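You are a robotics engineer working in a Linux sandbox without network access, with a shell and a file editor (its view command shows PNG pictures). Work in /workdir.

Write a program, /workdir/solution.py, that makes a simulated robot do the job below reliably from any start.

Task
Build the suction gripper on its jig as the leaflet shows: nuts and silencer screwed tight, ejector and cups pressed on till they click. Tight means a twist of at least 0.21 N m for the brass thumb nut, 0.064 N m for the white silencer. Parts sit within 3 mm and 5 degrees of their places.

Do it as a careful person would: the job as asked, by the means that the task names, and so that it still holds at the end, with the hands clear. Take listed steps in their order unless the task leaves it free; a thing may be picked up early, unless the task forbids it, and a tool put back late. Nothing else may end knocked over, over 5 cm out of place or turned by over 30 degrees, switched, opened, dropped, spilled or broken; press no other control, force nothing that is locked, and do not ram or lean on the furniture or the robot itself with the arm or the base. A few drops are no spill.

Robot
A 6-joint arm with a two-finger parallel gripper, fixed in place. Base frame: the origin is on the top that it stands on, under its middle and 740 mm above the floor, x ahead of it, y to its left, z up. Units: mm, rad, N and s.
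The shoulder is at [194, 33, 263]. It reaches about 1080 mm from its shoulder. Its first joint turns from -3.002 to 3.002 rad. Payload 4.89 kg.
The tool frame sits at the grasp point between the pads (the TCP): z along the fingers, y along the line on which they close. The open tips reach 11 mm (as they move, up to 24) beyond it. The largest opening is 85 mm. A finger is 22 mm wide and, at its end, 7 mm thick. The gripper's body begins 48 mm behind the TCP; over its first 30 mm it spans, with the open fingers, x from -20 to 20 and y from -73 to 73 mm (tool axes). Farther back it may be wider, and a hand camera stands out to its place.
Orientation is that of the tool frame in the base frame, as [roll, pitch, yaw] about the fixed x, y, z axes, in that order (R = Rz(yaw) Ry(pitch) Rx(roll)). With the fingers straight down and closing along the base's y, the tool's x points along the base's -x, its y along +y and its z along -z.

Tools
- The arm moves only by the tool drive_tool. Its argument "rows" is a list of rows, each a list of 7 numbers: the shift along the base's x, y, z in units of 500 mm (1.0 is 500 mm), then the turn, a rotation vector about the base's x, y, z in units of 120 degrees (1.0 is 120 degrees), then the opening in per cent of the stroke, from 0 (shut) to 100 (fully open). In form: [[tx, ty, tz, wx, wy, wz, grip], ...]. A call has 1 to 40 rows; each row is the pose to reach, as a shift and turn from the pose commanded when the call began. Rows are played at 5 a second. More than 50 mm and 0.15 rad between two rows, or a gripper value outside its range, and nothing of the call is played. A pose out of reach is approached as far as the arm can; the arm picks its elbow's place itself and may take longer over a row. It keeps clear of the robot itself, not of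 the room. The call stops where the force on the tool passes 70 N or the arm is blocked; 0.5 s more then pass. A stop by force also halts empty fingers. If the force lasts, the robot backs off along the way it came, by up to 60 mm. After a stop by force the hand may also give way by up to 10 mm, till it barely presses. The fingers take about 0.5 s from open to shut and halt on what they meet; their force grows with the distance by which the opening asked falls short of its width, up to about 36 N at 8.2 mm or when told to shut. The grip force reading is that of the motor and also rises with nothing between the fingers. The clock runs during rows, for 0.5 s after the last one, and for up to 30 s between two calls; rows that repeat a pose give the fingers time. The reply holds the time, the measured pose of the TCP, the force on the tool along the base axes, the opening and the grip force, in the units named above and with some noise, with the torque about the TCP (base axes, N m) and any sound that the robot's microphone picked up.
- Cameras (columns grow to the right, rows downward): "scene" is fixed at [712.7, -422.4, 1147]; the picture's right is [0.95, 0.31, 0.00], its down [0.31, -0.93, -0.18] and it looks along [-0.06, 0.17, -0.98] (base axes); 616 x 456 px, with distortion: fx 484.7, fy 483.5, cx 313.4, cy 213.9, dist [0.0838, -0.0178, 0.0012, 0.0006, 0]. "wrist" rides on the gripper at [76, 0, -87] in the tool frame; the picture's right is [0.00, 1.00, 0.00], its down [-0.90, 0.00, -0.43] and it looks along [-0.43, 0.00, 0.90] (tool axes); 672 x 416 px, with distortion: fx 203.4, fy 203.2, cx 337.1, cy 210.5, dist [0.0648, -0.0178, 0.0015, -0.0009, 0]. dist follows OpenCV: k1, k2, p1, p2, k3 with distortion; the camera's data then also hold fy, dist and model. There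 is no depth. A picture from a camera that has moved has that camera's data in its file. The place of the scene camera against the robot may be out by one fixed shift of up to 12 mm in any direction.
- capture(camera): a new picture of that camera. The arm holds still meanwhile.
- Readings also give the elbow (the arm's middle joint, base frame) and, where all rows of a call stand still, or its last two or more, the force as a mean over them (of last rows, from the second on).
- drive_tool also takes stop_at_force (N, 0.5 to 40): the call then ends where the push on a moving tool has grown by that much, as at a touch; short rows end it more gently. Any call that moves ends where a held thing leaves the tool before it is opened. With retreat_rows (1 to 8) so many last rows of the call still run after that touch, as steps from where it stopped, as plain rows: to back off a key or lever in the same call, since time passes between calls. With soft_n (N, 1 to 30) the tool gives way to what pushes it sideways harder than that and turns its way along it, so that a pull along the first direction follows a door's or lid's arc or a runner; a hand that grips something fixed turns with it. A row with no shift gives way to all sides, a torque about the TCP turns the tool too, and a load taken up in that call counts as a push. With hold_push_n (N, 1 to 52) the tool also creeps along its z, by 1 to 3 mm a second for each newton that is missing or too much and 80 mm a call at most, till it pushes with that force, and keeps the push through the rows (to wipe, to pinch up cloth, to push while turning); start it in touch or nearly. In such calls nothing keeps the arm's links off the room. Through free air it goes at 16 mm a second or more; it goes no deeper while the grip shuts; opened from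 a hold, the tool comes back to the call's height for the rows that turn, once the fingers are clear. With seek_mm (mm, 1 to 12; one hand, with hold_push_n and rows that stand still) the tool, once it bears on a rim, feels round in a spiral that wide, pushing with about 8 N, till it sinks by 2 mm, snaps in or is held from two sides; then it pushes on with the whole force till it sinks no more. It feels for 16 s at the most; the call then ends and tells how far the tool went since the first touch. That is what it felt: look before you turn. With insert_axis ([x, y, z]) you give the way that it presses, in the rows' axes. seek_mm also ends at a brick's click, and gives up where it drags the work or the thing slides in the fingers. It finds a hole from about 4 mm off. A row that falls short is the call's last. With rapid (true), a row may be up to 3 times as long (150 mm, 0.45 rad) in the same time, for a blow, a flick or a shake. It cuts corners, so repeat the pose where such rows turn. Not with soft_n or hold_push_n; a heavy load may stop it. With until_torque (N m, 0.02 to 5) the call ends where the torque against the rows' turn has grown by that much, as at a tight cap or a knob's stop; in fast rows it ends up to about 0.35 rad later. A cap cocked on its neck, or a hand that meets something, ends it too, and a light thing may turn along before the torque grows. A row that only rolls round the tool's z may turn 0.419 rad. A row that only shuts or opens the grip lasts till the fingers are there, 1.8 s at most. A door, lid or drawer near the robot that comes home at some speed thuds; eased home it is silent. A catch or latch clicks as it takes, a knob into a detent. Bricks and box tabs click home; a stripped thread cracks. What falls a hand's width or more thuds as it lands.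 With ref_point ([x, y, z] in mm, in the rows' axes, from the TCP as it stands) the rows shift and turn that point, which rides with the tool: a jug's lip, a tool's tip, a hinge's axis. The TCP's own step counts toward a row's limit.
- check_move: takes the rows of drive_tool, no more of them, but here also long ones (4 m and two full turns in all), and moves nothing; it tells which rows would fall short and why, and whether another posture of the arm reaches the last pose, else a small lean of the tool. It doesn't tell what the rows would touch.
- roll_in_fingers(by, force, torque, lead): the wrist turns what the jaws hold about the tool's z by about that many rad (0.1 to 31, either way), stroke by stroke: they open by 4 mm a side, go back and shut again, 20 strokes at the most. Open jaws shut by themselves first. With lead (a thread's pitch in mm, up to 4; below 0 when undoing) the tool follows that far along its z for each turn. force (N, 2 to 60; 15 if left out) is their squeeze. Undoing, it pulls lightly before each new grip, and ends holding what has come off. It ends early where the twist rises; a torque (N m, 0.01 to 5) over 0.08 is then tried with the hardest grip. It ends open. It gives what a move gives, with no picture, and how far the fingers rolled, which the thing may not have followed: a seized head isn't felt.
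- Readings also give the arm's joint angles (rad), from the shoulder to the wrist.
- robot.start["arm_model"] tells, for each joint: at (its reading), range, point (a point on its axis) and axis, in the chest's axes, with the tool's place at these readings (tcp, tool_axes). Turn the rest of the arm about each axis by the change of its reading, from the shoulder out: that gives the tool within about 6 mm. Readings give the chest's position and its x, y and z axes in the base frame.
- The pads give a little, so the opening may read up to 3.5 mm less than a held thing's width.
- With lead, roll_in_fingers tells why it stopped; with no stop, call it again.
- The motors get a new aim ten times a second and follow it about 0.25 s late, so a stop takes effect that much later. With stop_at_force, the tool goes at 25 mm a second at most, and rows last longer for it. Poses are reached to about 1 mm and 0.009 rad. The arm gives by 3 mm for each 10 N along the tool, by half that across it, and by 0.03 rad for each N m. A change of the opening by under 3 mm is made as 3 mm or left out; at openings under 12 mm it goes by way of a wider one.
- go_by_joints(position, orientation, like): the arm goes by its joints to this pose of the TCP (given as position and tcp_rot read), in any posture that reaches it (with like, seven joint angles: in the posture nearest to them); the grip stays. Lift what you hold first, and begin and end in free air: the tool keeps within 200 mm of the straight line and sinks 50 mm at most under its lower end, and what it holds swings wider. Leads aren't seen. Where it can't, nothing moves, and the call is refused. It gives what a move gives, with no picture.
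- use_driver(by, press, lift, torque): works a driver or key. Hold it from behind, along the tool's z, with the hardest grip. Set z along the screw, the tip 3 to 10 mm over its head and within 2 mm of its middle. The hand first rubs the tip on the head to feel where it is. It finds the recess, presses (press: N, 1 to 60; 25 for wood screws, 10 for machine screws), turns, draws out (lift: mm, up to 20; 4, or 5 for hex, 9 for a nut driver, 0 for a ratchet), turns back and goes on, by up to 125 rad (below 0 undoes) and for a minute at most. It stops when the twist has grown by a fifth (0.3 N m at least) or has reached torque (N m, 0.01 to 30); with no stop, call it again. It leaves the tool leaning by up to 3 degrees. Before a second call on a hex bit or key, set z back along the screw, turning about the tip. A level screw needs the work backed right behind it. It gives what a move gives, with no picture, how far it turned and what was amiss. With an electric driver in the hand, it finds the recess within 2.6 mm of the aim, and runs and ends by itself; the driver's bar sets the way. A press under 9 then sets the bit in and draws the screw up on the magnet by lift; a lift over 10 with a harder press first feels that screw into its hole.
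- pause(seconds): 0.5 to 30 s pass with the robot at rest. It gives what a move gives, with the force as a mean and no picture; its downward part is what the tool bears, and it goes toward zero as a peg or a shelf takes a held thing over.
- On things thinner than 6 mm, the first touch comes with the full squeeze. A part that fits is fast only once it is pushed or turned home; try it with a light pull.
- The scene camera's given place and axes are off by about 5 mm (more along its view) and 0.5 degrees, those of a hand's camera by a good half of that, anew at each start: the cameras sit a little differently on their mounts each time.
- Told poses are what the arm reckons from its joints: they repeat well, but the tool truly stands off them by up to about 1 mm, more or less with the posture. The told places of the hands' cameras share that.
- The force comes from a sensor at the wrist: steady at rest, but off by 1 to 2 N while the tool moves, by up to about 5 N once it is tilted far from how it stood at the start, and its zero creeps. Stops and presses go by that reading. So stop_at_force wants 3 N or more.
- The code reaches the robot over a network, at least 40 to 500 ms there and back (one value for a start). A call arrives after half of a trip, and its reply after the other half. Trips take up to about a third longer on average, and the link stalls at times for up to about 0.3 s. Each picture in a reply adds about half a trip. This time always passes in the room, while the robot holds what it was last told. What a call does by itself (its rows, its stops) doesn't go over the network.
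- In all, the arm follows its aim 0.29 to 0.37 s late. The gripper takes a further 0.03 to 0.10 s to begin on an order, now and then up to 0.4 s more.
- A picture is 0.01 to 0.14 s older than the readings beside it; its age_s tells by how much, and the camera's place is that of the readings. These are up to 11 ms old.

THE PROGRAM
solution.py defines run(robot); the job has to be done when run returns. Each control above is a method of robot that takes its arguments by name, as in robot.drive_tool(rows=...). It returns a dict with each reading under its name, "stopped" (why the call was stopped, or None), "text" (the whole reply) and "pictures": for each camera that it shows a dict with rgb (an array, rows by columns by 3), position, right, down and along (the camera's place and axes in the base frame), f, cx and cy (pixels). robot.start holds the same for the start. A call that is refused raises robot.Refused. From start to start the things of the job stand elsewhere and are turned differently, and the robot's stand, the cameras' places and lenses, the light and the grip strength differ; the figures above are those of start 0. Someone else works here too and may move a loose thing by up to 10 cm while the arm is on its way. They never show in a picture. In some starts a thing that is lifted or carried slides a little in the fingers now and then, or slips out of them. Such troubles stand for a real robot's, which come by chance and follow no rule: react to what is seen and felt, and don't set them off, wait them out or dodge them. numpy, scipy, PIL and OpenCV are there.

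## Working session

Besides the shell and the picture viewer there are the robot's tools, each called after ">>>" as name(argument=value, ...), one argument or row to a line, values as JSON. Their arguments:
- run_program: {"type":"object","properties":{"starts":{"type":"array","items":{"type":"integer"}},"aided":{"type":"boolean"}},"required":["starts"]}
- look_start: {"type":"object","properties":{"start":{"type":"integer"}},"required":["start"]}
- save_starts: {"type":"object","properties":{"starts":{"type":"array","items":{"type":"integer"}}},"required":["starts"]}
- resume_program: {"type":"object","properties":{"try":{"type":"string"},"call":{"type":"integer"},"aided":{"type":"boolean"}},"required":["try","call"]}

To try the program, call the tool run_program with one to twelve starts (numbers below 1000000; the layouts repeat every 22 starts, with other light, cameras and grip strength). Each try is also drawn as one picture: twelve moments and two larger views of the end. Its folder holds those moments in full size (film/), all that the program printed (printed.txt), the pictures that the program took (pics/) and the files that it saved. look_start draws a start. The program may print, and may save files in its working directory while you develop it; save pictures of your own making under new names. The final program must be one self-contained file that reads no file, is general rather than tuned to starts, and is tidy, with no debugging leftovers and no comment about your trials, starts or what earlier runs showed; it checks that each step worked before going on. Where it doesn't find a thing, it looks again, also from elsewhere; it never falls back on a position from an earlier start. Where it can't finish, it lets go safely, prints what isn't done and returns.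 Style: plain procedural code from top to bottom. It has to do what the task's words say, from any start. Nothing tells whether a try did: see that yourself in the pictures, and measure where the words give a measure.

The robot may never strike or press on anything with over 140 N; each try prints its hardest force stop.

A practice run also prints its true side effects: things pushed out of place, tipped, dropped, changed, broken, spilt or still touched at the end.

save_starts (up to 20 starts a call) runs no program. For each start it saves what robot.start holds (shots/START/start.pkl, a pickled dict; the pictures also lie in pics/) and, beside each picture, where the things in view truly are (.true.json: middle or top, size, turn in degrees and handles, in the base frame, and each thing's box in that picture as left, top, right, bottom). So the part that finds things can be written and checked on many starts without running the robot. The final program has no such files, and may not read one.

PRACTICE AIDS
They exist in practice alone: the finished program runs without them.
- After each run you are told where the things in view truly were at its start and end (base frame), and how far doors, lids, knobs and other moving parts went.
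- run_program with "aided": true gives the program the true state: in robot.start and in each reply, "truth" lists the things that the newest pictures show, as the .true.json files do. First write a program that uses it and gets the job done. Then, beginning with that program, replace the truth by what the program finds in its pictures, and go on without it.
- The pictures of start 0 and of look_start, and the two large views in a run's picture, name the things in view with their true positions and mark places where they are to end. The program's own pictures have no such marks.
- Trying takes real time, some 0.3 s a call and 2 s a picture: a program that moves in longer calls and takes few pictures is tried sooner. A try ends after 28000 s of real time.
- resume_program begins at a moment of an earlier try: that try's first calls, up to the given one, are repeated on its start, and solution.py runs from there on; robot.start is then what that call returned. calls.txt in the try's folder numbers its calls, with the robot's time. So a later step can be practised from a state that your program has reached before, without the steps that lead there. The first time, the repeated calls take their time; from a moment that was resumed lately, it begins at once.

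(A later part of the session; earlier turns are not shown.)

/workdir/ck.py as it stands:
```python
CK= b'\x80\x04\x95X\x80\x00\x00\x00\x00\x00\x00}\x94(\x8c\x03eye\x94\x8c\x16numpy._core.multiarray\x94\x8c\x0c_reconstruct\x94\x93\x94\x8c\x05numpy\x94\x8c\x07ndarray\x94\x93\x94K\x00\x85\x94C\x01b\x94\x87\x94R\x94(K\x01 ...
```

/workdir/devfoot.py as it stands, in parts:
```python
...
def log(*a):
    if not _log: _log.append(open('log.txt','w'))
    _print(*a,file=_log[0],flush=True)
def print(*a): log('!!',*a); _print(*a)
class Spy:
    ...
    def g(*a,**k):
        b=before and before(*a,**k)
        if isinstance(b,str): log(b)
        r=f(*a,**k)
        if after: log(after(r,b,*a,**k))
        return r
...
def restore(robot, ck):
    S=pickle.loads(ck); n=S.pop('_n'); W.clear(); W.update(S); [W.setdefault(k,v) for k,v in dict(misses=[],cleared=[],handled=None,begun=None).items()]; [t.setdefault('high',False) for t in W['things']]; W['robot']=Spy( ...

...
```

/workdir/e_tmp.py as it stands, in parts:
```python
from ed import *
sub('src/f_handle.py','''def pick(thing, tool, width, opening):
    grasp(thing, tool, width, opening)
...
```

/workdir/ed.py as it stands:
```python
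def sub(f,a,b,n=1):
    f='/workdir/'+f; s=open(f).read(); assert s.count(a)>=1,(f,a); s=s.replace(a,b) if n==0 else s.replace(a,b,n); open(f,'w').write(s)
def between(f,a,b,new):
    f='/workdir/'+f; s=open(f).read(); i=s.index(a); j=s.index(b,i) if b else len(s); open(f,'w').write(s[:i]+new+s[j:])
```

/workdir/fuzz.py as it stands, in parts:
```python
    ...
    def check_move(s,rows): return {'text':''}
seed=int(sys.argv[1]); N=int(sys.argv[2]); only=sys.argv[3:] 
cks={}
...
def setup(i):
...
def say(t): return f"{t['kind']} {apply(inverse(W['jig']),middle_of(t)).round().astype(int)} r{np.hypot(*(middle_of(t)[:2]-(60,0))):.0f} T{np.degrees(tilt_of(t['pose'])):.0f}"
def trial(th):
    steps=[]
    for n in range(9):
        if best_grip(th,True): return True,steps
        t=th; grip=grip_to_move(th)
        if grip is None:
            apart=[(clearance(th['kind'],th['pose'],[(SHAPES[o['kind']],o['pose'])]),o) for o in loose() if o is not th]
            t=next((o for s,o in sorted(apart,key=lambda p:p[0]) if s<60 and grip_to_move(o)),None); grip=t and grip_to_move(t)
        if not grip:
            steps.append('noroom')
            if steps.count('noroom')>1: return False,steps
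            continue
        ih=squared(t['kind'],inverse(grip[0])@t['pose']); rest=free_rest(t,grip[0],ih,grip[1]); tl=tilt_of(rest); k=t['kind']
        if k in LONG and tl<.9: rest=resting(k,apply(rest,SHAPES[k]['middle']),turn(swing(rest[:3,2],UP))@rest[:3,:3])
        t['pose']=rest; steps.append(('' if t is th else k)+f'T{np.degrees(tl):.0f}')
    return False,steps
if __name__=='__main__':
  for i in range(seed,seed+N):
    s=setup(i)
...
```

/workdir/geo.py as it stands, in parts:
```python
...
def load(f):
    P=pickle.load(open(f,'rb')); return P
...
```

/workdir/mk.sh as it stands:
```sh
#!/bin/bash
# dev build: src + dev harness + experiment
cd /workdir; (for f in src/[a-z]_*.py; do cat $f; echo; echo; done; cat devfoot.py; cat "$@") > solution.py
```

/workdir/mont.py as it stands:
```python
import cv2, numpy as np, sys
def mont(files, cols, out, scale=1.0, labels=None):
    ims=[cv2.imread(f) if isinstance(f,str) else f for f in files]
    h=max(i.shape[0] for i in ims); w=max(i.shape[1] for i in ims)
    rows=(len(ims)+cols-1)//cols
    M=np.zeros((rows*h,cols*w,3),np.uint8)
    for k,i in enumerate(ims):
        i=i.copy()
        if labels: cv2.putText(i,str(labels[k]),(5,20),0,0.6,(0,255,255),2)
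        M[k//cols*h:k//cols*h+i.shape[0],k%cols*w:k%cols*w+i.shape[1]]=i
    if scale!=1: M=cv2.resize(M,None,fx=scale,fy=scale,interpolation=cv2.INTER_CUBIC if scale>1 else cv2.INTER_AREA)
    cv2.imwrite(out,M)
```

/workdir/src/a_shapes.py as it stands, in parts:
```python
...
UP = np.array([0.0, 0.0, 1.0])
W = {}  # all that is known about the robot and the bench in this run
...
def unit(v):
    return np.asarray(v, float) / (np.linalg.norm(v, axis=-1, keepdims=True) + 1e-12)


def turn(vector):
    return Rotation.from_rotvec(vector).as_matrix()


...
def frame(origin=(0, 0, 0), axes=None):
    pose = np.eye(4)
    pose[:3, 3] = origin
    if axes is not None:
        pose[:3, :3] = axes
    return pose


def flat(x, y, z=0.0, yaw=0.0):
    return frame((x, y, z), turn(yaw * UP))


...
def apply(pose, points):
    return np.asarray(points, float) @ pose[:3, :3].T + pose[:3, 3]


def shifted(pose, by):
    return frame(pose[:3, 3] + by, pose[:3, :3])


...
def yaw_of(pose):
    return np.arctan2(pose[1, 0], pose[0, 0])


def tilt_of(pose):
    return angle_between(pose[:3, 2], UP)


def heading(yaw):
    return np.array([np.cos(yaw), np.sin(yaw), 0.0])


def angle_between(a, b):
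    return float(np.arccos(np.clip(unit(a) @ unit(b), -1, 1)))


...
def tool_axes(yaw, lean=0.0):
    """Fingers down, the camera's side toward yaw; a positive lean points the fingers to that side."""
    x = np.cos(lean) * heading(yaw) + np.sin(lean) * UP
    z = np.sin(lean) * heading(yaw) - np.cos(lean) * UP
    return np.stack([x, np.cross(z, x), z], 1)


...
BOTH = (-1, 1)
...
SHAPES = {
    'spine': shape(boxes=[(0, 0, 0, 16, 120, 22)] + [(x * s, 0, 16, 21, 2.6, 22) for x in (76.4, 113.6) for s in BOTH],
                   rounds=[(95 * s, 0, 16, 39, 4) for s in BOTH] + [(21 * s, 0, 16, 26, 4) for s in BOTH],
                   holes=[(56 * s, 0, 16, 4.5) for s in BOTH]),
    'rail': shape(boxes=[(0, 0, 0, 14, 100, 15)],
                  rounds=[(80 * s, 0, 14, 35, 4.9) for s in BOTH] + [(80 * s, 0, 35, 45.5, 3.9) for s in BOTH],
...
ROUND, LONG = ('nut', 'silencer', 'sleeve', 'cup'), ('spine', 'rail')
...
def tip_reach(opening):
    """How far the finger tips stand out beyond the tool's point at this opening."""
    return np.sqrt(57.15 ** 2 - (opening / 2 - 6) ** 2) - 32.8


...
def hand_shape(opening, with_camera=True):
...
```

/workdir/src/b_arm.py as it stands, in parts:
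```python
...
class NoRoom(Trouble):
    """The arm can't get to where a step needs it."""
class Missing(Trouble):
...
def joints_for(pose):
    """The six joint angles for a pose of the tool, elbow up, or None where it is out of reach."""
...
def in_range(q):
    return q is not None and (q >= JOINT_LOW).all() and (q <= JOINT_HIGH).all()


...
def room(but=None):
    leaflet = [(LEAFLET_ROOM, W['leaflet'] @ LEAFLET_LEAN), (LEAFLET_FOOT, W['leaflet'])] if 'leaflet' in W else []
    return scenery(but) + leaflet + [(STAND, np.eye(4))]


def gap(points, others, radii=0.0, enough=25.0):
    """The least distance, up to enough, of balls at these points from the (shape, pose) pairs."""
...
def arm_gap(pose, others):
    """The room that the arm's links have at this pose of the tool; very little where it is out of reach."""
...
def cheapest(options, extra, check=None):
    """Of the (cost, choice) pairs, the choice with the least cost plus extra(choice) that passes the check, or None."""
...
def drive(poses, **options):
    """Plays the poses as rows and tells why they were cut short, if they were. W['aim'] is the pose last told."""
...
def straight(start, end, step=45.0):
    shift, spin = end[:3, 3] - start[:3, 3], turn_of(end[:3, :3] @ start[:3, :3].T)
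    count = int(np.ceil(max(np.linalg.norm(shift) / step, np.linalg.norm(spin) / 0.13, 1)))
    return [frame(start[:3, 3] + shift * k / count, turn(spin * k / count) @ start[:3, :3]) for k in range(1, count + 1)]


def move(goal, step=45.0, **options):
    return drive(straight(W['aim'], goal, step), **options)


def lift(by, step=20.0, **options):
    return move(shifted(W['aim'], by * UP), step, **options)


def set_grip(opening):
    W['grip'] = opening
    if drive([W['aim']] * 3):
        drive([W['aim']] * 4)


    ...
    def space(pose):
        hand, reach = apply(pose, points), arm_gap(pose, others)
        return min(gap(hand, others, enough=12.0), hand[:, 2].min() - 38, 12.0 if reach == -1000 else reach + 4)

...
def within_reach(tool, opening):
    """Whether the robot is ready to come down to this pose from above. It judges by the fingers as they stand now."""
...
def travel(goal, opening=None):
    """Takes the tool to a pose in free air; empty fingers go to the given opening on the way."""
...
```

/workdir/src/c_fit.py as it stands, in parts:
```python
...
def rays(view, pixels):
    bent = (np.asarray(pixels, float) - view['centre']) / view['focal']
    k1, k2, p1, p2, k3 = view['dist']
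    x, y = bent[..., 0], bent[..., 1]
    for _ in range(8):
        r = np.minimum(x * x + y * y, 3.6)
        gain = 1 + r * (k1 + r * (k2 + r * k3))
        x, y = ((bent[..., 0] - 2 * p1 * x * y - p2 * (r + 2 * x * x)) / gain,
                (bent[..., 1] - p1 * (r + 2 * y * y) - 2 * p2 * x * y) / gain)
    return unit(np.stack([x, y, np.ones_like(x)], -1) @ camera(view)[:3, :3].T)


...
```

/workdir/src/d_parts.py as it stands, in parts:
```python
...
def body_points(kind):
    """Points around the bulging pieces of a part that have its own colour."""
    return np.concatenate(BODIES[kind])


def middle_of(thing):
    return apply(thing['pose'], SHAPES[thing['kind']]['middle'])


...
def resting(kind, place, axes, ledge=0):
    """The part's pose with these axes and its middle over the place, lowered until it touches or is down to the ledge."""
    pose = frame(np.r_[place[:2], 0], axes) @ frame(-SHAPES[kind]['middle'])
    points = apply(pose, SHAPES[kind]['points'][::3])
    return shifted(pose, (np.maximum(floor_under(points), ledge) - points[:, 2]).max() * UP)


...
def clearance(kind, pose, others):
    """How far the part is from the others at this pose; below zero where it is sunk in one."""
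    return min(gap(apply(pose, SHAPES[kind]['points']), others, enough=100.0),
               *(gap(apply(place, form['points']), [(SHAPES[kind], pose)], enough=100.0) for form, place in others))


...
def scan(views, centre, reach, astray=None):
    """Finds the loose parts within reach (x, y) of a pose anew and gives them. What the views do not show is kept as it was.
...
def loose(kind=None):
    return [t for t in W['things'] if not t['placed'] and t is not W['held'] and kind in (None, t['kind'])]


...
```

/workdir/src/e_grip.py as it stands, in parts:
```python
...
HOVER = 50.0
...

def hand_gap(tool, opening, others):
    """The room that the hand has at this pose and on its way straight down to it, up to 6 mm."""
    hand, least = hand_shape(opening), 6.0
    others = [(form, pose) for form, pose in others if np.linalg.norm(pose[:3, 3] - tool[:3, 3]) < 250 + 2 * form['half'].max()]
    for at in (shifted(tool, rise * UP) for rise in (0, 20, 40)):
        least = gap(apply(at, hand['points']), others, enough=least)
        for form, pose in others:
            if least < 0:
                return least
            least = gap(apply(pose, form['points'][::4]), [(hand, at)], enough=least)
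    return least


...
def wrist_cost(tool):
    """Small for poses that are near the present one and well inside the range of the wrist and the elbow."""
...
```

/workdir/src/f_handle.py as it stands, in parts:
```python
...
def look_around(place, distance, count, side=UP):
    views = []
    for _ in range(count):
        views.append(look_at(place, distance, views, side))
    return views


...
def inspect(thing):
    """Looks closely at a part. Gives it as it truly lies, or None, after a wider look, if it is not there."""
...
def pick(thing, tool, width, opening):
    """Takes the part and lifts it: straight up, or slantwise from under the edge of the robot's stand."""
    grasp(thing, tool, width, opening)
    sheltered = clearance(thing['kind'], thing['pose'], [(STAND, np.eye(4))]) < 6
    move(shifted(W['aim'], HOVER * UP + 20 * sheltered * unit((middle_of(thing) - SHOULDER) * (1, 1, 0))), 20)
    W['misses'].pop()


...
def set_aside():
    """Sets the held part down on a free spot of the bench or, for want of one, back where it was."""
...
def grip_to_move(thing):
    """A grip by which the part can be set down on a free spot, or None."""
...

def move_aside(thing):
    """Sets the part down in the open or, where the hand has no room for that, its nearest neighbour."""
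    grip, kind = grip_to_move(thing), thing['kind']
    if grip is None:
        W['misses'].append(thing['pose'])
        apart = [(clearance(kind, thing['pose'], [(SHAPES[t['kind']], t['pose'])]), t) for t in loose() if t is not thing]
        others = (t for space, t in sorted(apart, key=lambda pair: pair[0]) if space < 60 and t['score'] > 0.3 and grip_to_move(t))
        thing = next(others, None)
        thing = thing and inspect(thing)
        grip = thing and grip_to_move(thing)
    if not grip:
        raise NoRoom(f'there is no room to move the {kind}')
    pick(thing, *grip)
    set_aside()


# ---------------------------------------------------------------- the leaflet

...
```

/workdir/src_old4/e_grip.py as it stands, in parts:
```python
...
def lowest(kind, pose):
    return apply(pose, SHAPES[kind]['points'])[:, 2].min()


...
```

```bash
cd /workdir && python3 - <<'E'
from ed import sub, between
f='src/e_grip.py'
sub(f,'''def hand_gap(tool, opening, others):
    """The room that the hand has at this pose and on its way straight down to it, up to 6 mm."""
    hand, least = hand_shape(opening), 6.0
    others = [(form, pose) for form, pose in others if np.linalg.norm(pose[:3, 3] - tool[:3, 3]) < 250 + 2 * form['half'].max()]
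    for at in (shifted(tool, rise * UP) for rise in (0, 20, 40)):
''','''def hand_gap(tool, opening, others, way=20 * UP):
    """The room that the hand has at this pose and on its last two steps toward it, up to 6 mm."""
    hand, least = hand_shape(opening), 6.0
    others = [(form, pose) for form, pose in others if np.linalg.norm(pose[:3, 3] - tool[:3, 3]) < 250 + 2 * form['half'].max()]
    for at in (shifted(tool, steps * way) for steps in range(3)):
''')
open(f,'a').write('''

# ---------------------------------------------------------------- choosing pushes

def slide_gains(thing, ahead):
    """The free space that the part wins above it with each 10 mm that it can slide this way, on the bench and clear of all else."""
    kind, pose, others, spaces = thing['kind'], shifted(thing['pose'], 2 * UP), room(thing), []
    snug = min(clearance(kind, pose, others), 0) - 1
    for by in range(0, 121, 10):
        place = (middle_of(thing) + by * ahead) * (1, 1, 0)
        if by and clearance(kind, shifted(pose, by * ahead), others) < snug:
            break
        off_bench = max(0, np.linalg.norm(np.array(W['spots']) - place, axis=1).min() - 22)
        spaces.append(sum(gap(place[None] + z * UP, others, enough=z - 10.0) for z in (30, 50, 80)) - 2 * off_bench)
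    return np.array(spaces) - spaces[0]


def pusher_at(thing, ahead, axes, height):
    """The pose with these axes at which the shut fingers stand close behind the part, this high over the bench, or None."""
    tips = hand_shape(0)['points'] @ axes.T
    rear = middle_of(thing) + ((apply(thing['pose'], body_points(thing['kind'])) - middle_of(thing)) @ ahead).min() * ahead
    tool = frame(np.r_[(rear - tip_reach(0) * axes[:, 2])[:2], height - tips[:, 2].min()], axes)
    if not in_range(joints_for(tool)) or tool[2, 3] + tip_reach(0) * axes[2, 2] > height + 12:
        return None
    for start in (shifted(tool, -back * ahead) for back in (7, 11, 16, 22)):
        if hand_gap(start, 0, [(SHAPES[thing['kind']], thing['pose'])], -20 * axes[:, 2]) > 2:
            return start if hand_gap(start, 0, room(thing), -20 * axes[:, 2]) > 1.2 else None
    return None


def best_push(thing):
    """The tool's poses, outside, behind the part and at the end, for pushing it toward open space, or None."""
    kind, pose, others, options = thing['kind'], thing['pose'], room(thing), []
    floor, top = lowest(kind, pose), apply(pose, body_points(kind))[:, 2].max()
    yaws = yaw_of(W['jig']) + np.arange(16) * np.pi / 8 if kind in ROUND else [
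        np.arctan2(*side * axis[1::-1]) + skew for axis in pose[:3, :3].T if abs(axis[2]) < 0.5 for side in BOTH for skew in (-0.1, 0, 0.1)]
    for yaw in yaws:
        ahead = heading(yaw)
        gains = slide_gains(thing, ahead)
        stances = product((0, -0.5, 0.5, -np.pi / 2, np.pi / 2, np.pi), (0, 0.3, 0.6, 0.9, 1.15), (0, -np.pi / 2, np.pi / 2), (2.5, 12.5))
        for askew, lean, spin, rise in stances if gains.max() > 6 else ():
            axes = tool_axes(yaw + askew, lean) @ turn(spin * UP)
            start = pusher_at(thing, ahead, axes, floor + rise) if floor + rise < top - 3 and (lean or not spin) else None
            for step in range(1, len(gains) if start is not None else 0):
                end = shifted(start, (10 * step + 4) * ahead)
                if hand_gap(end, 0, others, -3 * ahead) < 1.2:
                    break
                cost = step / 2 - gains[step] / 4 + 2 * lean ** 2 + rise / 5 + 2 * abs(np.sin(2 * askew)) + wrist_cost(end)
                cost += 5 * sum(np.linalg.norm((miss - start)[:3] * (1, 1, 1, 0.02)) < 0.5 for miss in W['misses'])
                options += [(cost, (start @ frame(-HOVER * UP), start, end))] * bool(gains[step] > 6)

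    def hindrance(path):
        clear = hand_gap(path[0], 0, room()) > 3 and min(arm_gap(tool, others) for tool in path) > 4
        return 0 if clear else np.inf

    return cheapest(options, hindrance, lambda path: within_reach(path[1], 0) and within_reach(path[2], 0))
''')
f='src/f_handle.py'
between(f,'def move_aside(thing):','# ---------------------------------------------------------------- the leaflet','''def nudge(thing):
    """Pushes a part that the fingers can't get around toward open space."""
    path = best_push(thing)
    if path is None:
        raise NoRoom(f"there is no room to move the {thing['kind']}")
    outside, start, end = path
    W['misses'].append(start)
    set_grip(0)
    travel(outside)
    if not move(start, 5, stop_at_force=5):
        move(end, 5, stop_at_force=12)
        thing['pose'] = shifted(thing['pose'], (W['tool'] - start)[:3, 3] * (1, 1, 0))
        move(start, 10)
    drive(straight(W['aim'], outside, 10.0) + straight(outside, shifted(outside, HOVER * UP), 20.0))


def hindering_neighbour(thing):
    """The nearest loose part that can be moved, where it is only such parts that keep the hand from this one."""
    apart = [(clearance(thing['kind'], thing['pose'], [(SHAPES[t['kind']], t['pose'])]), t) for t in loose() if t is not thing]
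    near, things = [t for space, t in sorted(apart, key=lambda pair: pair[0]) if space < 60 and t['score'] > 0.3], W['things']
    W['things'] = [t for t in things if not any(t is other for other in near)]
    try:
        freed = near and grip_to_move(thing)
    finally:
        W['things'] = things
    return next((t for t in near if freed and grip_to_move(t)), None)


def move_aside(thing):
    """Sets the part down in the open. Where the hand has no room for that, it moves a neighbour or pushes the part instead."""
    grip = grip_to_move(thing)
    if grip is None:
        W['misses'].append(thing['pose'])
        neighbour = hindering_neighbour(thing)
        if neighbour is None:
            return nudge(thing)
        thing = inspect(neighbour)
        grip = thing and grip_to_move(thing)
    if not grip:
        raise NoRoom('there is no room to move a neighbouring part')
    pick(thing, *grip)
    set_aside()


''')
E
sed -n '/^def between/,/^$/p' ed.py; grep -n "the leaflet$" src/f_handle.py
python3 - <<'E'
import re
s=open('/workdir/fuzz.py').read()
a=s.index("        if grip is None:"); b=s.index("        ih=squared")
s=s[:a]+'''        if grip is None:
            t=hindering_neighbour(th); grip=t and grip_to_move(t)
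            if t is None:
                t0=time.time(); p=best_push(th)
                if p is None:
                    steps.append('noroom')
                    if steps.count('noroom')>1: return False,steps
                    continue
                d=(p[2]-p[1])[:3,3]; d=d-4*unit(d); th['pose']=resting(th['kind'],middle_of(th)+d,th['pose'][:3,:3])
                steps.append(f"push{(W['jig'][:3,:3].T@d)[:2].round().astype(int)}L{angle_between(p[1][:3,2],-UP):.1f} {time.time()-t0:.0f}s"); continue
'''+s[b:]
s=s.replace("seed=int(sys.argv[1]); N=int(sys.argv[2]); only=sys.argv[3:] ","seeds=eval(sys.argv[1]); only=sys.argv[2:]").replace("range(seed,seed+N)","seeds")
open('/workdir/fuzz.py','w').write(s)
E
export OMP_NUM_THREADS=1; (timeout 550 python3 fuzz.py '[21,24,88,103,105,127,129,160]' > fz_b.txt 2>&1 &); timeout 550 python3 fuzz.py '[149,165,181,184,78,186,45]' > fz_c.txt 2>&1; cat fz_b.txt fz_c.txt | cut -c1-220
```

```text
def between(f,a,b,new):
    f='/workdir/'+f; s=open(f).read(); i=s.index(a); j=s.index(b,i) if b else len(s); open(f,'w').write(s[:i]+new+s[j:])
255:# ---------------------------------------------------------------- the leaflet
FAIL 21 036_start126/ck_591.pkl nut [89 35 18] r553 T180 ['noroom', 'noroom'] 13s
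FAIL 24 035_start116/ck_534.pkl nut [92 50 18] r544 T180 ['noroom', 'noroom'] 30s
FAIL 88 035_start113/ck_843.pkl silencer [ 41 -32  27] r562 T180 ['noroom', 'noroom'] 61s
FAIL 103 035_start115/ck_562.pkl silencer [87 59 27] r578 T0 ['noroom', 'noroom'] 77s
FAIL 105 036_start123/ck_435.pkl nut [ 61 -54  18] r672 T180 ['push[-4  9]L0.6 3s', 'noroom', 'noroom'] 28s
FAIL 127 035_start111/ck_583.pkl silencer [30 34 27] r572 T0 ['noroom', 'noroom'] 71s
FAIL 149 035_start111/ck_512.pkl nut [77 58 18] r599 T180 ['noroom', 'noroom'] 15s
FAIL 165 035_start117/ck_841.pkl sleeve [-40 -33  20] r535 T90 ['noroom', 'noroom'] 66s
FAIL 181 036_start127/ck_578.pkl sleeve [ 89 -32  21] r610 T0 ['noroom', 'noroom'] 54s
FAIL 184 035_start110/ck_345.pkl nut [-50  36  18] r495 T180 ['noroom', 'noroom'] 13s
FAIL 78 035_start117/ck_745.pkl sleeve [91 45 21] r641 T0 ['noroom', 'noroom'] 46s
FAIL 186 035_start121/ck_273.pkl spine [ -49 -199   22] r685 T90 ['noroom', 'noroom'] 8s
FAIL 45 035_start120/ck_893.pkl cup [114  35  30] r654 T90 ['noroom', 'noroom'] 79s
```

```bash
cd /workdir && cat > t60.py <<'E'
import sys
seeds=eval(sys.argv[1]); sys.argv=['x','[]']
from fuzz import setup,say
from dv import *
import dv
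for i in seeds:
    th,f=setup(i); print(i,say(th)); kind,pose=th['kind'],th['pose']; others=room(th)
    floor, top = lowest(kind, pose), apply(pose, body_points(kind))[:, 2].max()
    for k in range(16):
        yaw=yaw_of(W['jig'])+k*np.pi/8; ahead=heading(yaw); g=slide_gains(th,ahead)
        if g.max()<=6: continue
        res=[]
        for askew,lean,spin,rise in product((0, -0.5, 0.5, -np.pi / 2, np.pi / 2, np.pi), (0, 0.3, 0.6, 0.9, 1.15), (0, -np.pi / 2, np.pi / 2), (2.5, 12.5)):
            if floor+rise>top-3: continue
            s=pusher_at(th,ahead,tool_axes(yaw+askew,lean)@turn(spin*UP),floor+rise)
            if s is None: continue
            n=0
            while n+1<len(g) and hand_gap(shifted(s,(10*n+14)*ahead),0,others,-3*ahead)>1.2: n+=1
            res.append((n,round(askew,1),lean,round(spin,1),rise))
        print('   dir',k*22.5,g.round().astype(int)[:9],len(res),sorted(res)[-2:])
E
OMP_NUM_THREADS=1 python3 t60.py '[21,24,149,184,181,127]'
```

```text
21 nut [89 35 18] r553 T180
   dir 0.0 [ 0  0  0  8 24 42 60 76 85] 6 [(0, -0.5, 0.6, -1.6, 2.5), (0, -0.5, 0.6, 1.6, 2.5)]
   dir 22.5 [ 0  4  5  9 24 41 59 73 82] 0 []
   dir 45.0 [ 0  5  5  1  6 20 34 47 61] 0 []
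   dir 135.0 [ 0  5  8 19 31] 0 []
   dir 157.5 [ 0  4 14 30 46 59 67 71 75] 0 []
   dir 180.0 [ 0  0 12 20 23 24 22] 6 [(0, 0.5, 0.9, 0, 2.5), (0, 0.5, 1.15, 0, 2.5)]
24 nut [92 50 18] r544 T180
   dir 0.0 [ 0  0  1 13 31 50 67 77 86] 3 [(0, -0.5, 0.6, -1.6, 2.5), (0, -0.5, 0.6, 1.6, 2.5)]
   dir 22.5 [ 0 -3 -3  9 25 43 61 72 81] 0 []
   dir 157.5 [ 0 -1  6 20 37 55 69 78 87] 6 [(0, 0.5, 1.15, 0, 2.5), (1, 0.5, 0.9, 0, 2.5)]
   dir 180.0 [ 0  0  8 24 43 50 50 46 43] 13 [(1, 0, 0.9, 0, 2.5), (1, 0.5, 1.15, 0, 2.5)]
   dir 202.5 [ 0  0  5 18 19] 5 [(1, -0.5, 0.9, 0, 2.5), (1, 0, 1.15, 0, 2.5)]
   dir 337.5 [ 0  0  0  9 21 34 37] 9 [(0, 0.5, 0.6, -1.6, 2.5), (0, 0.5, 0.6, 1.6, 2.5)]
149 nut [77 58 18] r599 T180
   dir 112.5 [ 0  1  7 16 23 33 46 62 73] 0 []
   dir 135.0 [ 0 10 23 34 47 62 72 79 87] 0 []
   dir 157.5 [ 0 15 31 49 66 75 84 91 95] 1 [(0, 0.5, 0.9, 0, 2.5)]
   dir 180.0 [ 0 16 34 54 62 61 58 56 56] 0 []
   dir 202.5 [ 0 15 32 41 36 27] 0 []
   dir 225.0 [ 0 11 24 22] 0 []
   dir 247.5 [ 0  7 12] 0 []
   dir 337.5 [ 0 -3  0  1  3 14 26 40 48] 12 [(1, 0.5, 0.6, -1.6, 2.5), (1, 0.5, 0.6, 1.6, 2.5)]
184 nut [-50  36  18] r495 T180
   dir 22.5 [ 0 10 17 21 25 30 36 45 54] 0 []
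   dir 45.0 [ 0 16 28 40 49 58 65 71 74] 0 []
   dir 67.5 [ 0 19 34 46 49 53 57 60 65] 0 []
   dir 90.0 [ 0 18 25 24 23 21 21 25 18] 0 []
   dir 112.5 [  0  14  10   3  -5 -16] 0 []
   dir 135.0 [  0   9  -2 -13] 0 []
   dir 180.0 [  0  -6 -16 -25 -25 -25 -24 -13   3] 0 []
181 sleeve [ 89 -32  21] r610 T0
   dir 0.0 [ 0  0  0  9 24 44 61 79 87] 0 []
   dir 180.0 [ 0  0  8 16 17 13 11] 2 [(0, -0.5, 0.9, 0, 2.5), (1, -0.5, 1.15, 0, 2.5)]
   dir 202.5 [ 0  4 15 31 46 58 65 69 74] 0 []
   dir 225.0 [ 0  7 10 20 32 45 59 71 79] 0 []
   dir 247.5 [ 0  8  8  4  4 10] 0 []
   dir 270.0 [0 8 5] 0 []
   dir 292.5 [ 0  8  6 -2] 0 []
   dir 315.0 [ 0  7  8  8 14 27 40 53 67] 0 []
   dir 337.5 [ 0  4  8 14 29 47 65 78 87] 0 []
127 silencer [30 34 27] r572 T0
   dir 0.0 [  0   2   6   4  -4 -14 -14 -14 -14] 0 []
   dir 22.5 [  0  13  26  24   8  -6 -13] 0 []
   dir 45.0 [ 0 21 36 37 23 10 -9] 0 []
   dir 67.5 [ 0 25 44 56 48 38] 0 []
   dir 90.0 [ 0 27 47 64 68 68 68 68 69] 0 []
   dir 112.5 [ 0 24 41 56 70 79 86 86 86] 0 []
   dir 135.0 [ 0 15 29 42 55 68 75 77 70] 0 []
   dir 157.5 [ 0  5  9 17 29 40 50 59 50] 0 []
```

```bash
cd /workdir && cat mkck.py; cat x13.py | head -30; grep -n "#51[0-9] \|#50[5-9] " runs/042_start155/log.txt | cut -c1-150; ls runs/042_start155/v05[0-2]*
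```

```text
import sys
print('CK=',repr(open(f'runs/{sys.argv[1]}/ck_{sys.argv[2]}.pkl','rb').read()))
def run(robot):
    try:
        restore(robot,CK); W['aim']=W['tool']; W['grip']=W['opening']
        spine=[t for t in W['things'] if t['placed'] and t['kind']=='spine'][0]
        until_done(mount,'rail',spine,flat(95,0,16,np.pi/2))
    except BaseException: log(traceback.format_exc())
376:      #508 drive 6  t608.0 p[256.6, -335.7, 107.7] F[-0.4, 0.3, -0.3] w85.0/0.1
377:      #509 drive 1  t608.9 p[256.6, -335.6, 107.5] F[-0.4, 0.2, -0.6] w85.0/0.1
378:      #510 capture
379:      #514 drive 16  t613.2 p[255.4, -327.2, 107.1] F[-0.5, -0.1, 0.5] w85.0/0.1
380:      #515 drive 1  t614.1 p[255.4, -327.2, 107.1] F[-0.4, 0.0, 0.3] w85.0/0.1
381:      #516 capture
384:      #519 drive 14  t619.3 p[259.3, -331.2, 80.2] F[-0.3, 0.2, 0.4] w42.1/0.0
runs/042_start155/v0510.pkl
runs/042_start155/v0516.pkl
runs/042_start155/v0521.pkl
```

```bash
cd /workdir && grep -n "#56[0-9] " runs/042_start155/log.txt | cut -c1-120; cat > mkck2.py <<'E'
import sys,pickle
run,ck,v=sys.argv[1:4]
S=pickle.load(open(f'runs/{run}/ck_{ck}.pkl','rb')); P=pickle.load(open(f'runs/{run}/v{int(v):04d}.pkl','rb'))
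S.update(P['state']); S['_n']=int(v); S['misses']=[]
print('CK=',repr(pickle.dumps(S)))
for t in S['things']: print('#',t['kind'],t['pose'][:3,3].round(),round(t['score'],2),t['placed'],file=sys.stderr)
E
ls runs/042_start155/v05[3-7]* | tr '\n' ' '; python3 mkck2.py 042_start155 471 $(ls runs/042_start155/v05[4-7]* | head -1 | sed 's/.*v0//;s/.pkl//') > ck.py
```

```text
runs/042_start155/v0545.pkl runs/042_start155/v0558.pkl # sleeve [ 684. -233.   -0.] 0.78 False
# nut [ 784. -555.   -0.] 0.7 False
# cup [ 677. -299.    8.] 0.69 False
# cup [ 780. -385.    8.] 0.66 False
# cup [ 848. -225.    0.] 0.66 False
# cup [ 950. -209.    1.] 0.75 False
# sleeve [469. -90.   0.] 0.78 False
# sleeve [ 589. -540.    0.] 0.81 False
# sleeve [ 450. -203.   -0.] 0.79 False
# ejector [ 479. -561.    0.] 0.75 False
# nut [349. -90.  -0.] 0.69 False
# silencer [ 770. -210.   -0.] 0.43 False
# spine [ 500. -360.   40.] 0.7 True
# rail [ 405. -361.   56.] 0.76 True
```

```bash
cd /workdir && python3 mkck2.py 042_start155 471 558 > ck.py 2>/dev/null; cat > x14.py <<'E'
def drag_test(th, lean, yaw, by, off, mode):
    th=inspect(th); kind=th['kind']; m0=middle_of(th); top=apply(th['pose'],body_points(kind))[:,2].max()
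    axes=tool_axes(yaw,lean); tips=hand_shape(0)['points']@axes.T; low=tips[tips[:,2]<tips[:,2].min()+1.5].mean(0)
    tool=frame(np.r_[m0[:2]+off[:2],top]-low,axes)
    set_grip(0); travel(shifted(tool,HOVER*UP)); drive([W['aim']]); free=np.array(W['reply']['force'])
    lift(8-HOVER,5,stop_at_force=5) or lift(-14,1.5,stop_at_force=4)
    log('  touch',(W['tool']-tool)[:3,3])
    for _ in range(4):
        push=W['reply']['force'][2]-free[2]
        if push>mode-2: break
        lift(-0.2*(mode-push))
    a=W['tool']; move(shifted(W['aim'],by),3); b=W['tool']; lift(HOVER)
    th['pose']=shifted(th['pose'],by*0.5); t2=inspect(th)
    log('RESULT',kind,'lean',lean,'N',mode,'hand',(b-a)[:3,3].round(),'part',t2 and ((middle_of(t2)-m0).round(),round(np.degrees(tilt_of(t2['pose'])))))
def near(kind,x,y): return min(loose(kind),key=lambda t:np.linalg.norm(middle_of(t)[:2]-(x,y)))
def run(robot):
    try:
        restore(robot,CK); W['aim']=W['tool']; W['grip']=W['opening']
        p=np.array([352.,-398,0]); scan(look_around(p,280,2),flat(*p[:2]),(150,150),'rail')
        X,Y=np.eye(3)[:2]
        drag_test(near('rail',352,-398),0,np.pi,-40*X,0*X,10)
        drag_test(near('nut',784,-555),0,0,40*Y,0*X,8)
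        drag_test(near('nut',784,-515),0.9,0,-30*X,-8*X,6)
        drag_test(near('sleeve',450,-203),0,0,40*Y,0*X,8)
        drag_test(near('sleeve',684,-233),0.9,0,-30*X,-5*X,6)
        drag_test(near('silencer',770,-210),0,0,30*Y,0*X,8)
        drag_test(near('cup',780,-385),0,0,30*X,0*X,8)
        drag_test(near('ejector',479,-561),0,0,-40*X,0*X,8)
    except BaseException: log(traceback.format_exc())
E
./mk.sh ck.py x14.py
```

```text
(no output)
```

>>> resume_program(
  try="042_start155",
  call=558,
)

```text
start 155: the program ran to its end; ended at 1054 s after 311 calls; force stops 0; side effects: none; picture: runs/043_start155/film.png
truly, at the start (base frame, mm): gripper spine middle [258.0, -500.0, 20.0], turned -179.0 degrees; black cup rail middle [339.0, -270.0, 23.0], turned -43.0 degrees; yellow buffer sleeve middle [483.0, -402.0, 21.0], turned -8.0 degrees; yellow buffer sleeve middle [451.0, -203.0, 11.0], turned 21.0 degrees; black cup rail middle [198.0, -290.0, 23.0], turned -5.0 degrees; yellow buffer sleeve middle [993.0, -466.0, 11.0], turned 135.0 degrees; yellow buffer sleeve middle [685.0, -234.0, 11.0], turned 65.0 degrees; brass thumb nut middle [419.0, -401.0, 18.0], turned 118.0 degrees; blue suction cup middle [678.0, -299.0, 25.0], turned -34.0 degrees; blue suction cup middle [849.0, -225.0, 17.0], turned -77.0 degrees; brass thumb nut middle [784.0, -554.0, 8.0], turned -131.0 degrees; blue suction cup middle [989.0, -287.0, 17.0], turned 144.0 degrees; blue suction cup middle [780.0, -385.0, 25.0], turned -32.0 degrees; red vacuum ejector middle [479.0, -561.0, 13.0], turned 3.0 degrees; white silencer middle [768.0, -253.0, 11.0], turned -29.0 degrees; leaflet middle [472.0, -41.0, 133.0], turned -5.0 degrees
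truly, at the end (base frame, mm): gripper spine middle [500.0, -360.0, 60.0], turned -180.0 degrees; black cup rail middle [313.0, -398.0, 23.0], turned 1.0 degrees; yellow buffer sleeve middle [469.0, -91.0, 11.0], turned -6.0 degrees; yellow buffer sleeve middle [451.0, -164.0, 11.0], turned 21.0 degrees; black cup rail middle [405.0, -361.0, 79.0], turned -1.0 degrees; yellow buffer sleeve middle [589.0, -540.0, 11.0], turned 106.0 degrees; yellow buffer sleeve middle [685.0, -234.0, 11.0], turned 65.0 degrees; brass thumb nut middle [349.0, -91.0, 8.0], turned 122.0 degrees; blue suction cup middle [684.0, -293.0, 25.0], turned -34.0 degrees; blue suction cup middle [849.0, -225.0, 17.0], turned -77.0 degrees; brass thumb nut middle [785.0, -520.0, 8.0], turned -131.0 degrees; blue suction cup middle [949.0, -209.0, 17.0], turned 144.0 degrees; blue suction cup middle [806.0, -386.0, 24.0], turned -58.0 degrees; red vacuum ejector middle [439.0, -561.0, 13.0], turned 3.0 degrees; white silencer middle [759.0, -188.0, 11.0], turned 175.0 degrees; parts board middle [810.0, -395.0, 10.0], turned 0.0 degrees
```

```bash
cd /workdir && grep -B9 "RESULT" runs/043_start155/log.txt | grep RESULT; awk '/touch/{c=6} c&&c--' runs/043_start155/log.txt | cut -c1-130 | head -50
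```

```text
RESULT rail lean 0 N 10 hand [-38.  -1.   0.] part (array([-39.,  -1.,  -0.]), 0)
RESULT nut lean 0 N 8 hand [ 0. 38.  0.] part (array([ 1., 36.,  3.]), 0)
RESULT nut lean 0.9 N 6 hand [-30.  -1.  -2.] part (array([1., 0., 0.]), 0)
RESULT sleeve lean 0 N 8 hand [ 0. 39.  0.] part (array([-0., 39.,  0.]), 0)
RESULT sleeve lean 0.9 N 6 hand [-29.   0.  -1.] part (array([ 1., -0.,  0.]), 0)
RESULT silencer lean 0 N 8 hand [-0. 30. -4.] part (array([-10.,  23.,  -6.]), 90)
RESULT cup lean 0 N 8 hand [30.  1. -0.] part (array([26., -7., -0.]), 82)
RESULT ejector lean 0 N 8 hand [-39.  -0.   0.] part (array([-40.,  -0.,   0.]), 0)
  touch [-0.56  0.51 -0.12]
      #589 drive 1  t706.4 p[351.5, -397.3, 37.9] F[-1.1, 1.3, 6.0] w0.0/29.8
      #590 drive 1  t707.3 p[351.5, -397.3, 37.9] F[-1.5, 2.1, 8.7] w0.0/29.6
      #591 drive 14  t710.8 p[313.0, -398.1, 38.0] F[3.1, -0.3, 7.0] w0.0/29.7
      #592 drive 3  t712.1 p[311.4, -397.5, 84.8] F[-0.4, 0.4, -0.7] w0.0/32.3
      #596 drive 3  t714.2 p[327.0, -398.4, 107.5] F[-0.5, 0.4, -0.2] w85.0/0.1
  touch [ 0.06 -0.83  0.29]
      #624 drive 1  t751.3 p[783.7, -555.5, 40.2] F[-1.3, 1.4, 3.7] w0.0/30.1
      #625 drive 1  t752.2 p[783.7, -555.5, 40.2] F[-1.1, 1.5, 4.0] w0.0/30.1
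      #626 drive 1  t753.1 p[783.7, -555.5, 40.1] F[-1.8, 1.9, 5.8] w0.0/29.7
      #627 drive 1  t754.0 p[783.8, -555.5, 40.1] F[-2.6, 2.6, 7.6] w0.0/29.8
      #628 drive 14  t757.5 p[783.9, -517.2, 40.3] F[0.7, -4.1, 6.5] w0.0/29.3
  touch [ 0.25  0.74 -2.3 ]
      #663 drive 1  t801.6 p[763.9, -518.6, 39.7] F[-0.1, 0.9, 1.5] w0.0/29.9
      #664 drive 1  t802.5 p[763.8, -518.6, 39.6] F[-0.3, 1.3, 3.4] w0.0/30.0
      #665 drive 10  t805.2 p[733.8, -519.4, 37.4] F[-0.1, 0.6, -1.4] w0.0/32.1
      #666 drive 3  t806.5 p[733.7, -519.5, 87.5] F[-0.5, 0.6, -1.8] w0.0/32.2
      #670 drive 7  t809.5 p[747.8, -519.5, 92.8] F[-0.5, 0.5, -0.7] w85.0/0.1
  touch [ 0.14 -0.17 -0.34]
      #699 drive 1  t853.3 p[450.8, -203.2, 45.6] F[-1.4, 1.4, 5.6] w0.0/29.8
      #700 drive 1  t854.2 p[450.8, -203.3, 45.6] F[-1.5, 1.6, 5.9] w0.0/29.9
      #701 drive 1  t855.1 p[450.8, -203.3, 45.5] F[-2.3, 2.1, 8.9] w0.0/30.0
      #702 drive 14  t858.6 p[451.1, -164.5, 45.6] F[0.5, -1.9, 8.1] w0.0/29.5
      #703 drive 3  t860.0 p[449.9, -163.1, 92.7] F[0.0, 0.6, -0.4] w0.0/32.0
  touch [-0.52 -0.11 -0.28]
      #736 drive 1  t899.5 p[666.8, -233.8, 45.2] F[-0.3, 1.3, 1.4] w0.0/29.7
      #737 drive 1  t900.4 p[666.7, -233.8, 45.1] F[-0.5, 1.0, 3.9] w0.0/29.4
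      #738 drive 10  t903.1 p[637.8, -233.3, 43.7] F[2.0, 1.9, 0.0] w0.0/32.2
      #739 drive 3  t904.4 p[636.7, -233.7, 93.2] F[-0.4, 0.4, -1.8] w0.0/32.2
      #745 drive 9  t907.5 p[674.6, -233.4, 95.7] F[-0.1, 0.4, 0.1] w85.0/0.1
  touch [ 0.4  -0.22 -0.14]
      #780 drive 1  t954.1 p[769.6, -210.9, 58.1] F[-0.9, 0.9, 2.6] w0.0/30.2
      #781 drive 1  t955.0 p[769.6, -210.9, 58.1] F[-1.3, 1.1, 4.9] w0.0/30.2
      #782 drive 1  t955.9 p[769.7, -211.0, 58.1] F[-1.7, 1.3, 6.9] w0.0/29.6
      #783 drive 10  t958.6 p[769.5, -180.7, 54.5] F[-0.3, -0.1, -0.7] w0.0/28.3
      #784 drive 3  t959.9 p[769.2, -180.3, 104.8] F[-0.3, 0.2, -0.4] w0.0/27.6
  touch [ 0.21  0.22 -0.42]
      #816 drive 1  t994.8 p[780.3, -379.2, 64.3] F[0.2, 0.4, 1.1] w0.0/28.2
      #817 drive 1  t995.7 p[780.1, -379.3, 62.9] F[-0.3, 0.6, 2.3] w0.0/29.7
      #818 drive 1  t996.6 p[780.4, -379.3, 62.0] F[-0.4, 0.7, 3.2] w0.0/30.2
      #819 drive 1  t997.5 p[780.4, -379.4, 61.5] F[-0.5, 1.0, 3.7] w0.0/29.7
      #820 drive 10  t1000.2 p[810.9, -378.5, 61.1] F[0.5, 0.5, 4.4] w0.0/29.6
  touch [-0.   -0.19  0.01]
      #853 drive 1  t1038.4 p[479.2, -561.4, 50.0] F[-0.1, 1.0, 2.6] w0.0/29.2
      #854 drive 1  t1039.3 p[479.2, -561.4, 49.9] F[-0.5, 1.9, 4.8] w0.0/30.3
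      #855 drive 1  t1040.2 p[479.2, -561.4, 49.9] F[-1.0, 2.7, 7.1] w0.0/30.1
      #856 drive 14  t1043.7 p[439.9, -561.9, 50.1] F[2.4, 0.5, 6.4] w0.0/29.5
      #857 drive 3  t1045.0 p[438.3, -561.1, 96.9] F[-0.7, 0.8, -0.4] w0.0/30.1
```

```bash
cd /workdir && python3 - <<'E'
s=open('x14.py').read()
s=s.replace("def drag_test(th, lean, yaw, by, off, mode):","def drag_test(th, lean, yaw, by, off, mode, spin=0):").replace("axes=tool_axes(yaw,lean);","axes=tool_axes(yaw,lean)@turn(spin*UP);").replace("for _ in range(4):","for _ in range(8):")
s=s.replace("a=W['tool']; move(shifted(W['aim'],by),3);","a=W['tool']; move(shifted(W['aim'],by/3),3); move(shifted(W['aim'],by*2/3),3);")
a=s.index("        p=np.array([352."); b=s.index("    except")
s=s[:a]+'''        X,Y=np.eye(3)[:2]
        drag_test(near('nut',784,-555),0.9,0,-30*X,-5*X,12)
        drag_test(near('nut',754,-555),0.5,0,-30*X,-5*X,10)
        drag_test(near('nut',734,-555),0.6,0,30*Y,0*X,10,np.pi/2)
        drag_test(near('sleeve',589,-540),0.9,0,-20*X,-3*X,12)
        drag_test(near('sleeve',569,-540),0.4,0,20*X,-3*X,10)
        drag_test(near('ejector',479,-561),1.1,0,-30*X,0*X,12)
'''+s[b:]
open('x14.py','w').write(s)
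E
./mk.sh ck.py x14.py
```

```text
(no output)
```

>>> resume_program(
  try="042_start155",
  call=558,
)

```text
start 155: the program ran to its end; ended at 940 s after 252 calls; force stops 0; side effects: none; picture: runs/044_start155/film.png
truly, at the start (base frame, mm): gripper spine middle [258.0, -500.0, 20.0], turned -179.0 degrees; black cup rail middle [339.0, -270.0, 23.0], turned -43.0 degrees; yellow buffer sleeve middle [483.0, -402.0, 21.0], turned -8.0 degrees; yellow buffer sleeve middle [451.0, -203.0, 11.0], turned 21.0 degrees; black cup rail middle [198.0, -290.0, 23.0], turned -5.0 degrees; yellow buffer sleeve middle [993.0, -466.0, 11.0], turned 135.0 degrees; yellow buffer sleeve middle [685.0, -234.0, 11.0], turned 65.0 degrees; brass thumb nut middle [419.0, -401.0, 18.0], turned 118.0 degrees; blue suction cup middle [678.0, -299.0, 25.0], turned -34.0 degrees; blue suction cup middle [849.0, -225.0, 17.0], turned -77.0 degrees; brass thumb nut middle [784.0, -554.0, 8.0], turned -131.0 degrees; blue suction cup middle [989.0, -287.0, 17.0], turned 144.0 degrees; blue suction cup middle [780.0, -385.0, 25.0], turned -32.0 degrees; red vacuum ejector middle [479.0, -561.0, 13.0], turned 3.0 degrees; white silencer middle [768.0, -253.0, 11.0], turned -29.0 degrees; leaflet middle [472.0, -41.0, 133.0], turned -5.0 degrees
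truly, at the end (base frame, mm): gripper spine middle [500.0, -360.0, 60.0], turned -180.0 degrees; black cup rail middle [352.0, -398.0, 23.0], turned 2.0 degrees; yellow buffer sleeve middle [469.0, -91.0, 11.0], turned -6.0 degrees; yellow buffer sleeve middle [451.0, -203.0, 11.0], turned 21.0 degrees; black cup rail middle [405.0, -361.0, 79.0], turned -1.0 degrees; yellow buffer sleeve middle [588.0, -539.0, 11.0], turned 106.0 degrees; yellow buffer sleeve middle [685.0, -234.0, 11.0], turned 65.0 degrees; brass thumb nut middle [349.0, -91.0, 8.0], turned 122.0 degrees; blue suction cup middle [678.0, -299.0, 25.0], turned -34.0 degrees; blue suction cup middle [849.0, -225.0, 17.0], turned -77.0 degrees; brass thumb nut middle [788.0, -524.0, 8.0], turned -124.0 degrees; blue suction cup middle [949.0, -209.0, 17.0], turned 144.0 degrees; blue suction cup middle [780.0, -385.0, 25.0], turned -32.0 degrees; red vacuum ejector middle [438.0, -482.0, 18.0], turned -2.0 degrees; white silencer middle [770.0, -210.0, 17.0], turned -86.0 degrees
```

```bash
cd /workdir && grep  "RESULT\|Trouble\|NoRoom" runs/044_start155/log.txt; grep -B3 -A1 "drive 4  t.*w0.0" runs/044_start155/log.txt | grep "w0.0" | cut -c1-110 | head -40
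```

```text
RESULT nut lean 0.9 N 12 hand [-30.  -0.  -7.] part (array([ 2.,  2., -0.]), 0)
RESULT nut lean 0.5 N 10 hand [-30.   0.  -5.] part (array([ 2.,  0., -0.]), 0)
RESULT nut lean 0.6 N 10 hand [-0. 28.  0.] part (array([-0., 28., -0.]), 0)
RESULT sleeve lean 0.9 N 12 hand [-19.   0.   0.] part (array([-20.,   0.,   0.]), 0)
RESULT sleeve lean 0.4 N 10 hand [19. -0.  0.] part (array([19., -0., -0.]), 0)
RESULT ejector lean 1.1 N 12 hand [-30.   0.  -0.] part None
      #580 drive 1  t672.1 p[766.2, -554.2, 39.7] F[-1.5, 1.5, 8.1] w0.0/30.1
      #581 drive 1  t673.0 p[766.2, -554.3, 39.7] F[-1.7, 1.5, 7.9] w0.0/30.3
      #582 drive 1  t673.9 p[766.2, -554.3, 39.7] F[-1.9, 1.9, 9.6] w0.0/29.7
      #583 drive 4  t675.4 p[755.6, -554.7, 37.8] F[-1.6, 1.8, 6.7] w0.0/30.3
      #584 drive 7  t677.5 p[736.4, -554.5, 33.1] F[-0.5, 0.5, -1.3] w0.0/32.1
      #619 drive 1  t716.2 p[777.5, -552.1, 42.4] F[-1.7, 2.8, 6.6] w0.0/30.5
      #620 drive 1  t717.1 p[777.5, -552.1, 42.4] F[-1.9, 2.6, 6.5] w0.0/30.1
      #621 drive 1  t718.0 p[777.5, -552.1, 42.4] F[-2.2, 3.3, 8.2] w0.0/29.9
      #622 drive 4  t719.5 p[767.2, -552.9, 39.6] F[-0.8, 1.0, 3.1] w0.0/31.0
      #623 drive 7  t721.6 p[747.8, -552.0, 37.1] F[-0.2, 0.9, -1.4] w0.0/28.1
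      #660 drive 1  t765.6 p[784.5, -552.7, 38.2] F[-1.9, 2.5, 6.6] w0.0/31.9
      #661 drive 1  t766.5 p[784.5, -552.7, 38.2] F[-1.8, 2.4, 6.7] w0.0/31.9
      #662 drive 1  t767.4 p[784.5, -552.7, 38.2] F[-2.1, 2.8, 8.2] w0.0/32.3
      #663 drive 4  t769.0 p[784.5, -544.2, 38.3] F[-0.1, -2.0, 6.7] w0.0/31.6
      #664 drive 7  t771.1 p[784.4, -525.1, 38.4] F[-1.0, -4.2, 6.4] w0.0/32.2
      #779 drive 1  t911.1 p[464.2, -561.3, 45.3] F[0.4, 0.8, 6.2] w0.0/30.1
      #780 drive 1  t912.0 p[464.2, -561.2, 45.2] F[-0.6, 1.2, 6.8] w0.0/30.0
      #781 drive 1  t912.9 p[464.2, -561.3, 45.2] F[-0.3, 1.8, 9.2] w0.0/29.5
      #782 drive 4  t914.4 p[454.8, -561.2, 44.5] F[3.3, 0.5, 7.6] w0.0/30.1
      #783 drive 7  t916.5 p[434.7, -561.3, 44.8] F[3.6, -0.7, 7.8] w0.0/29.8
```

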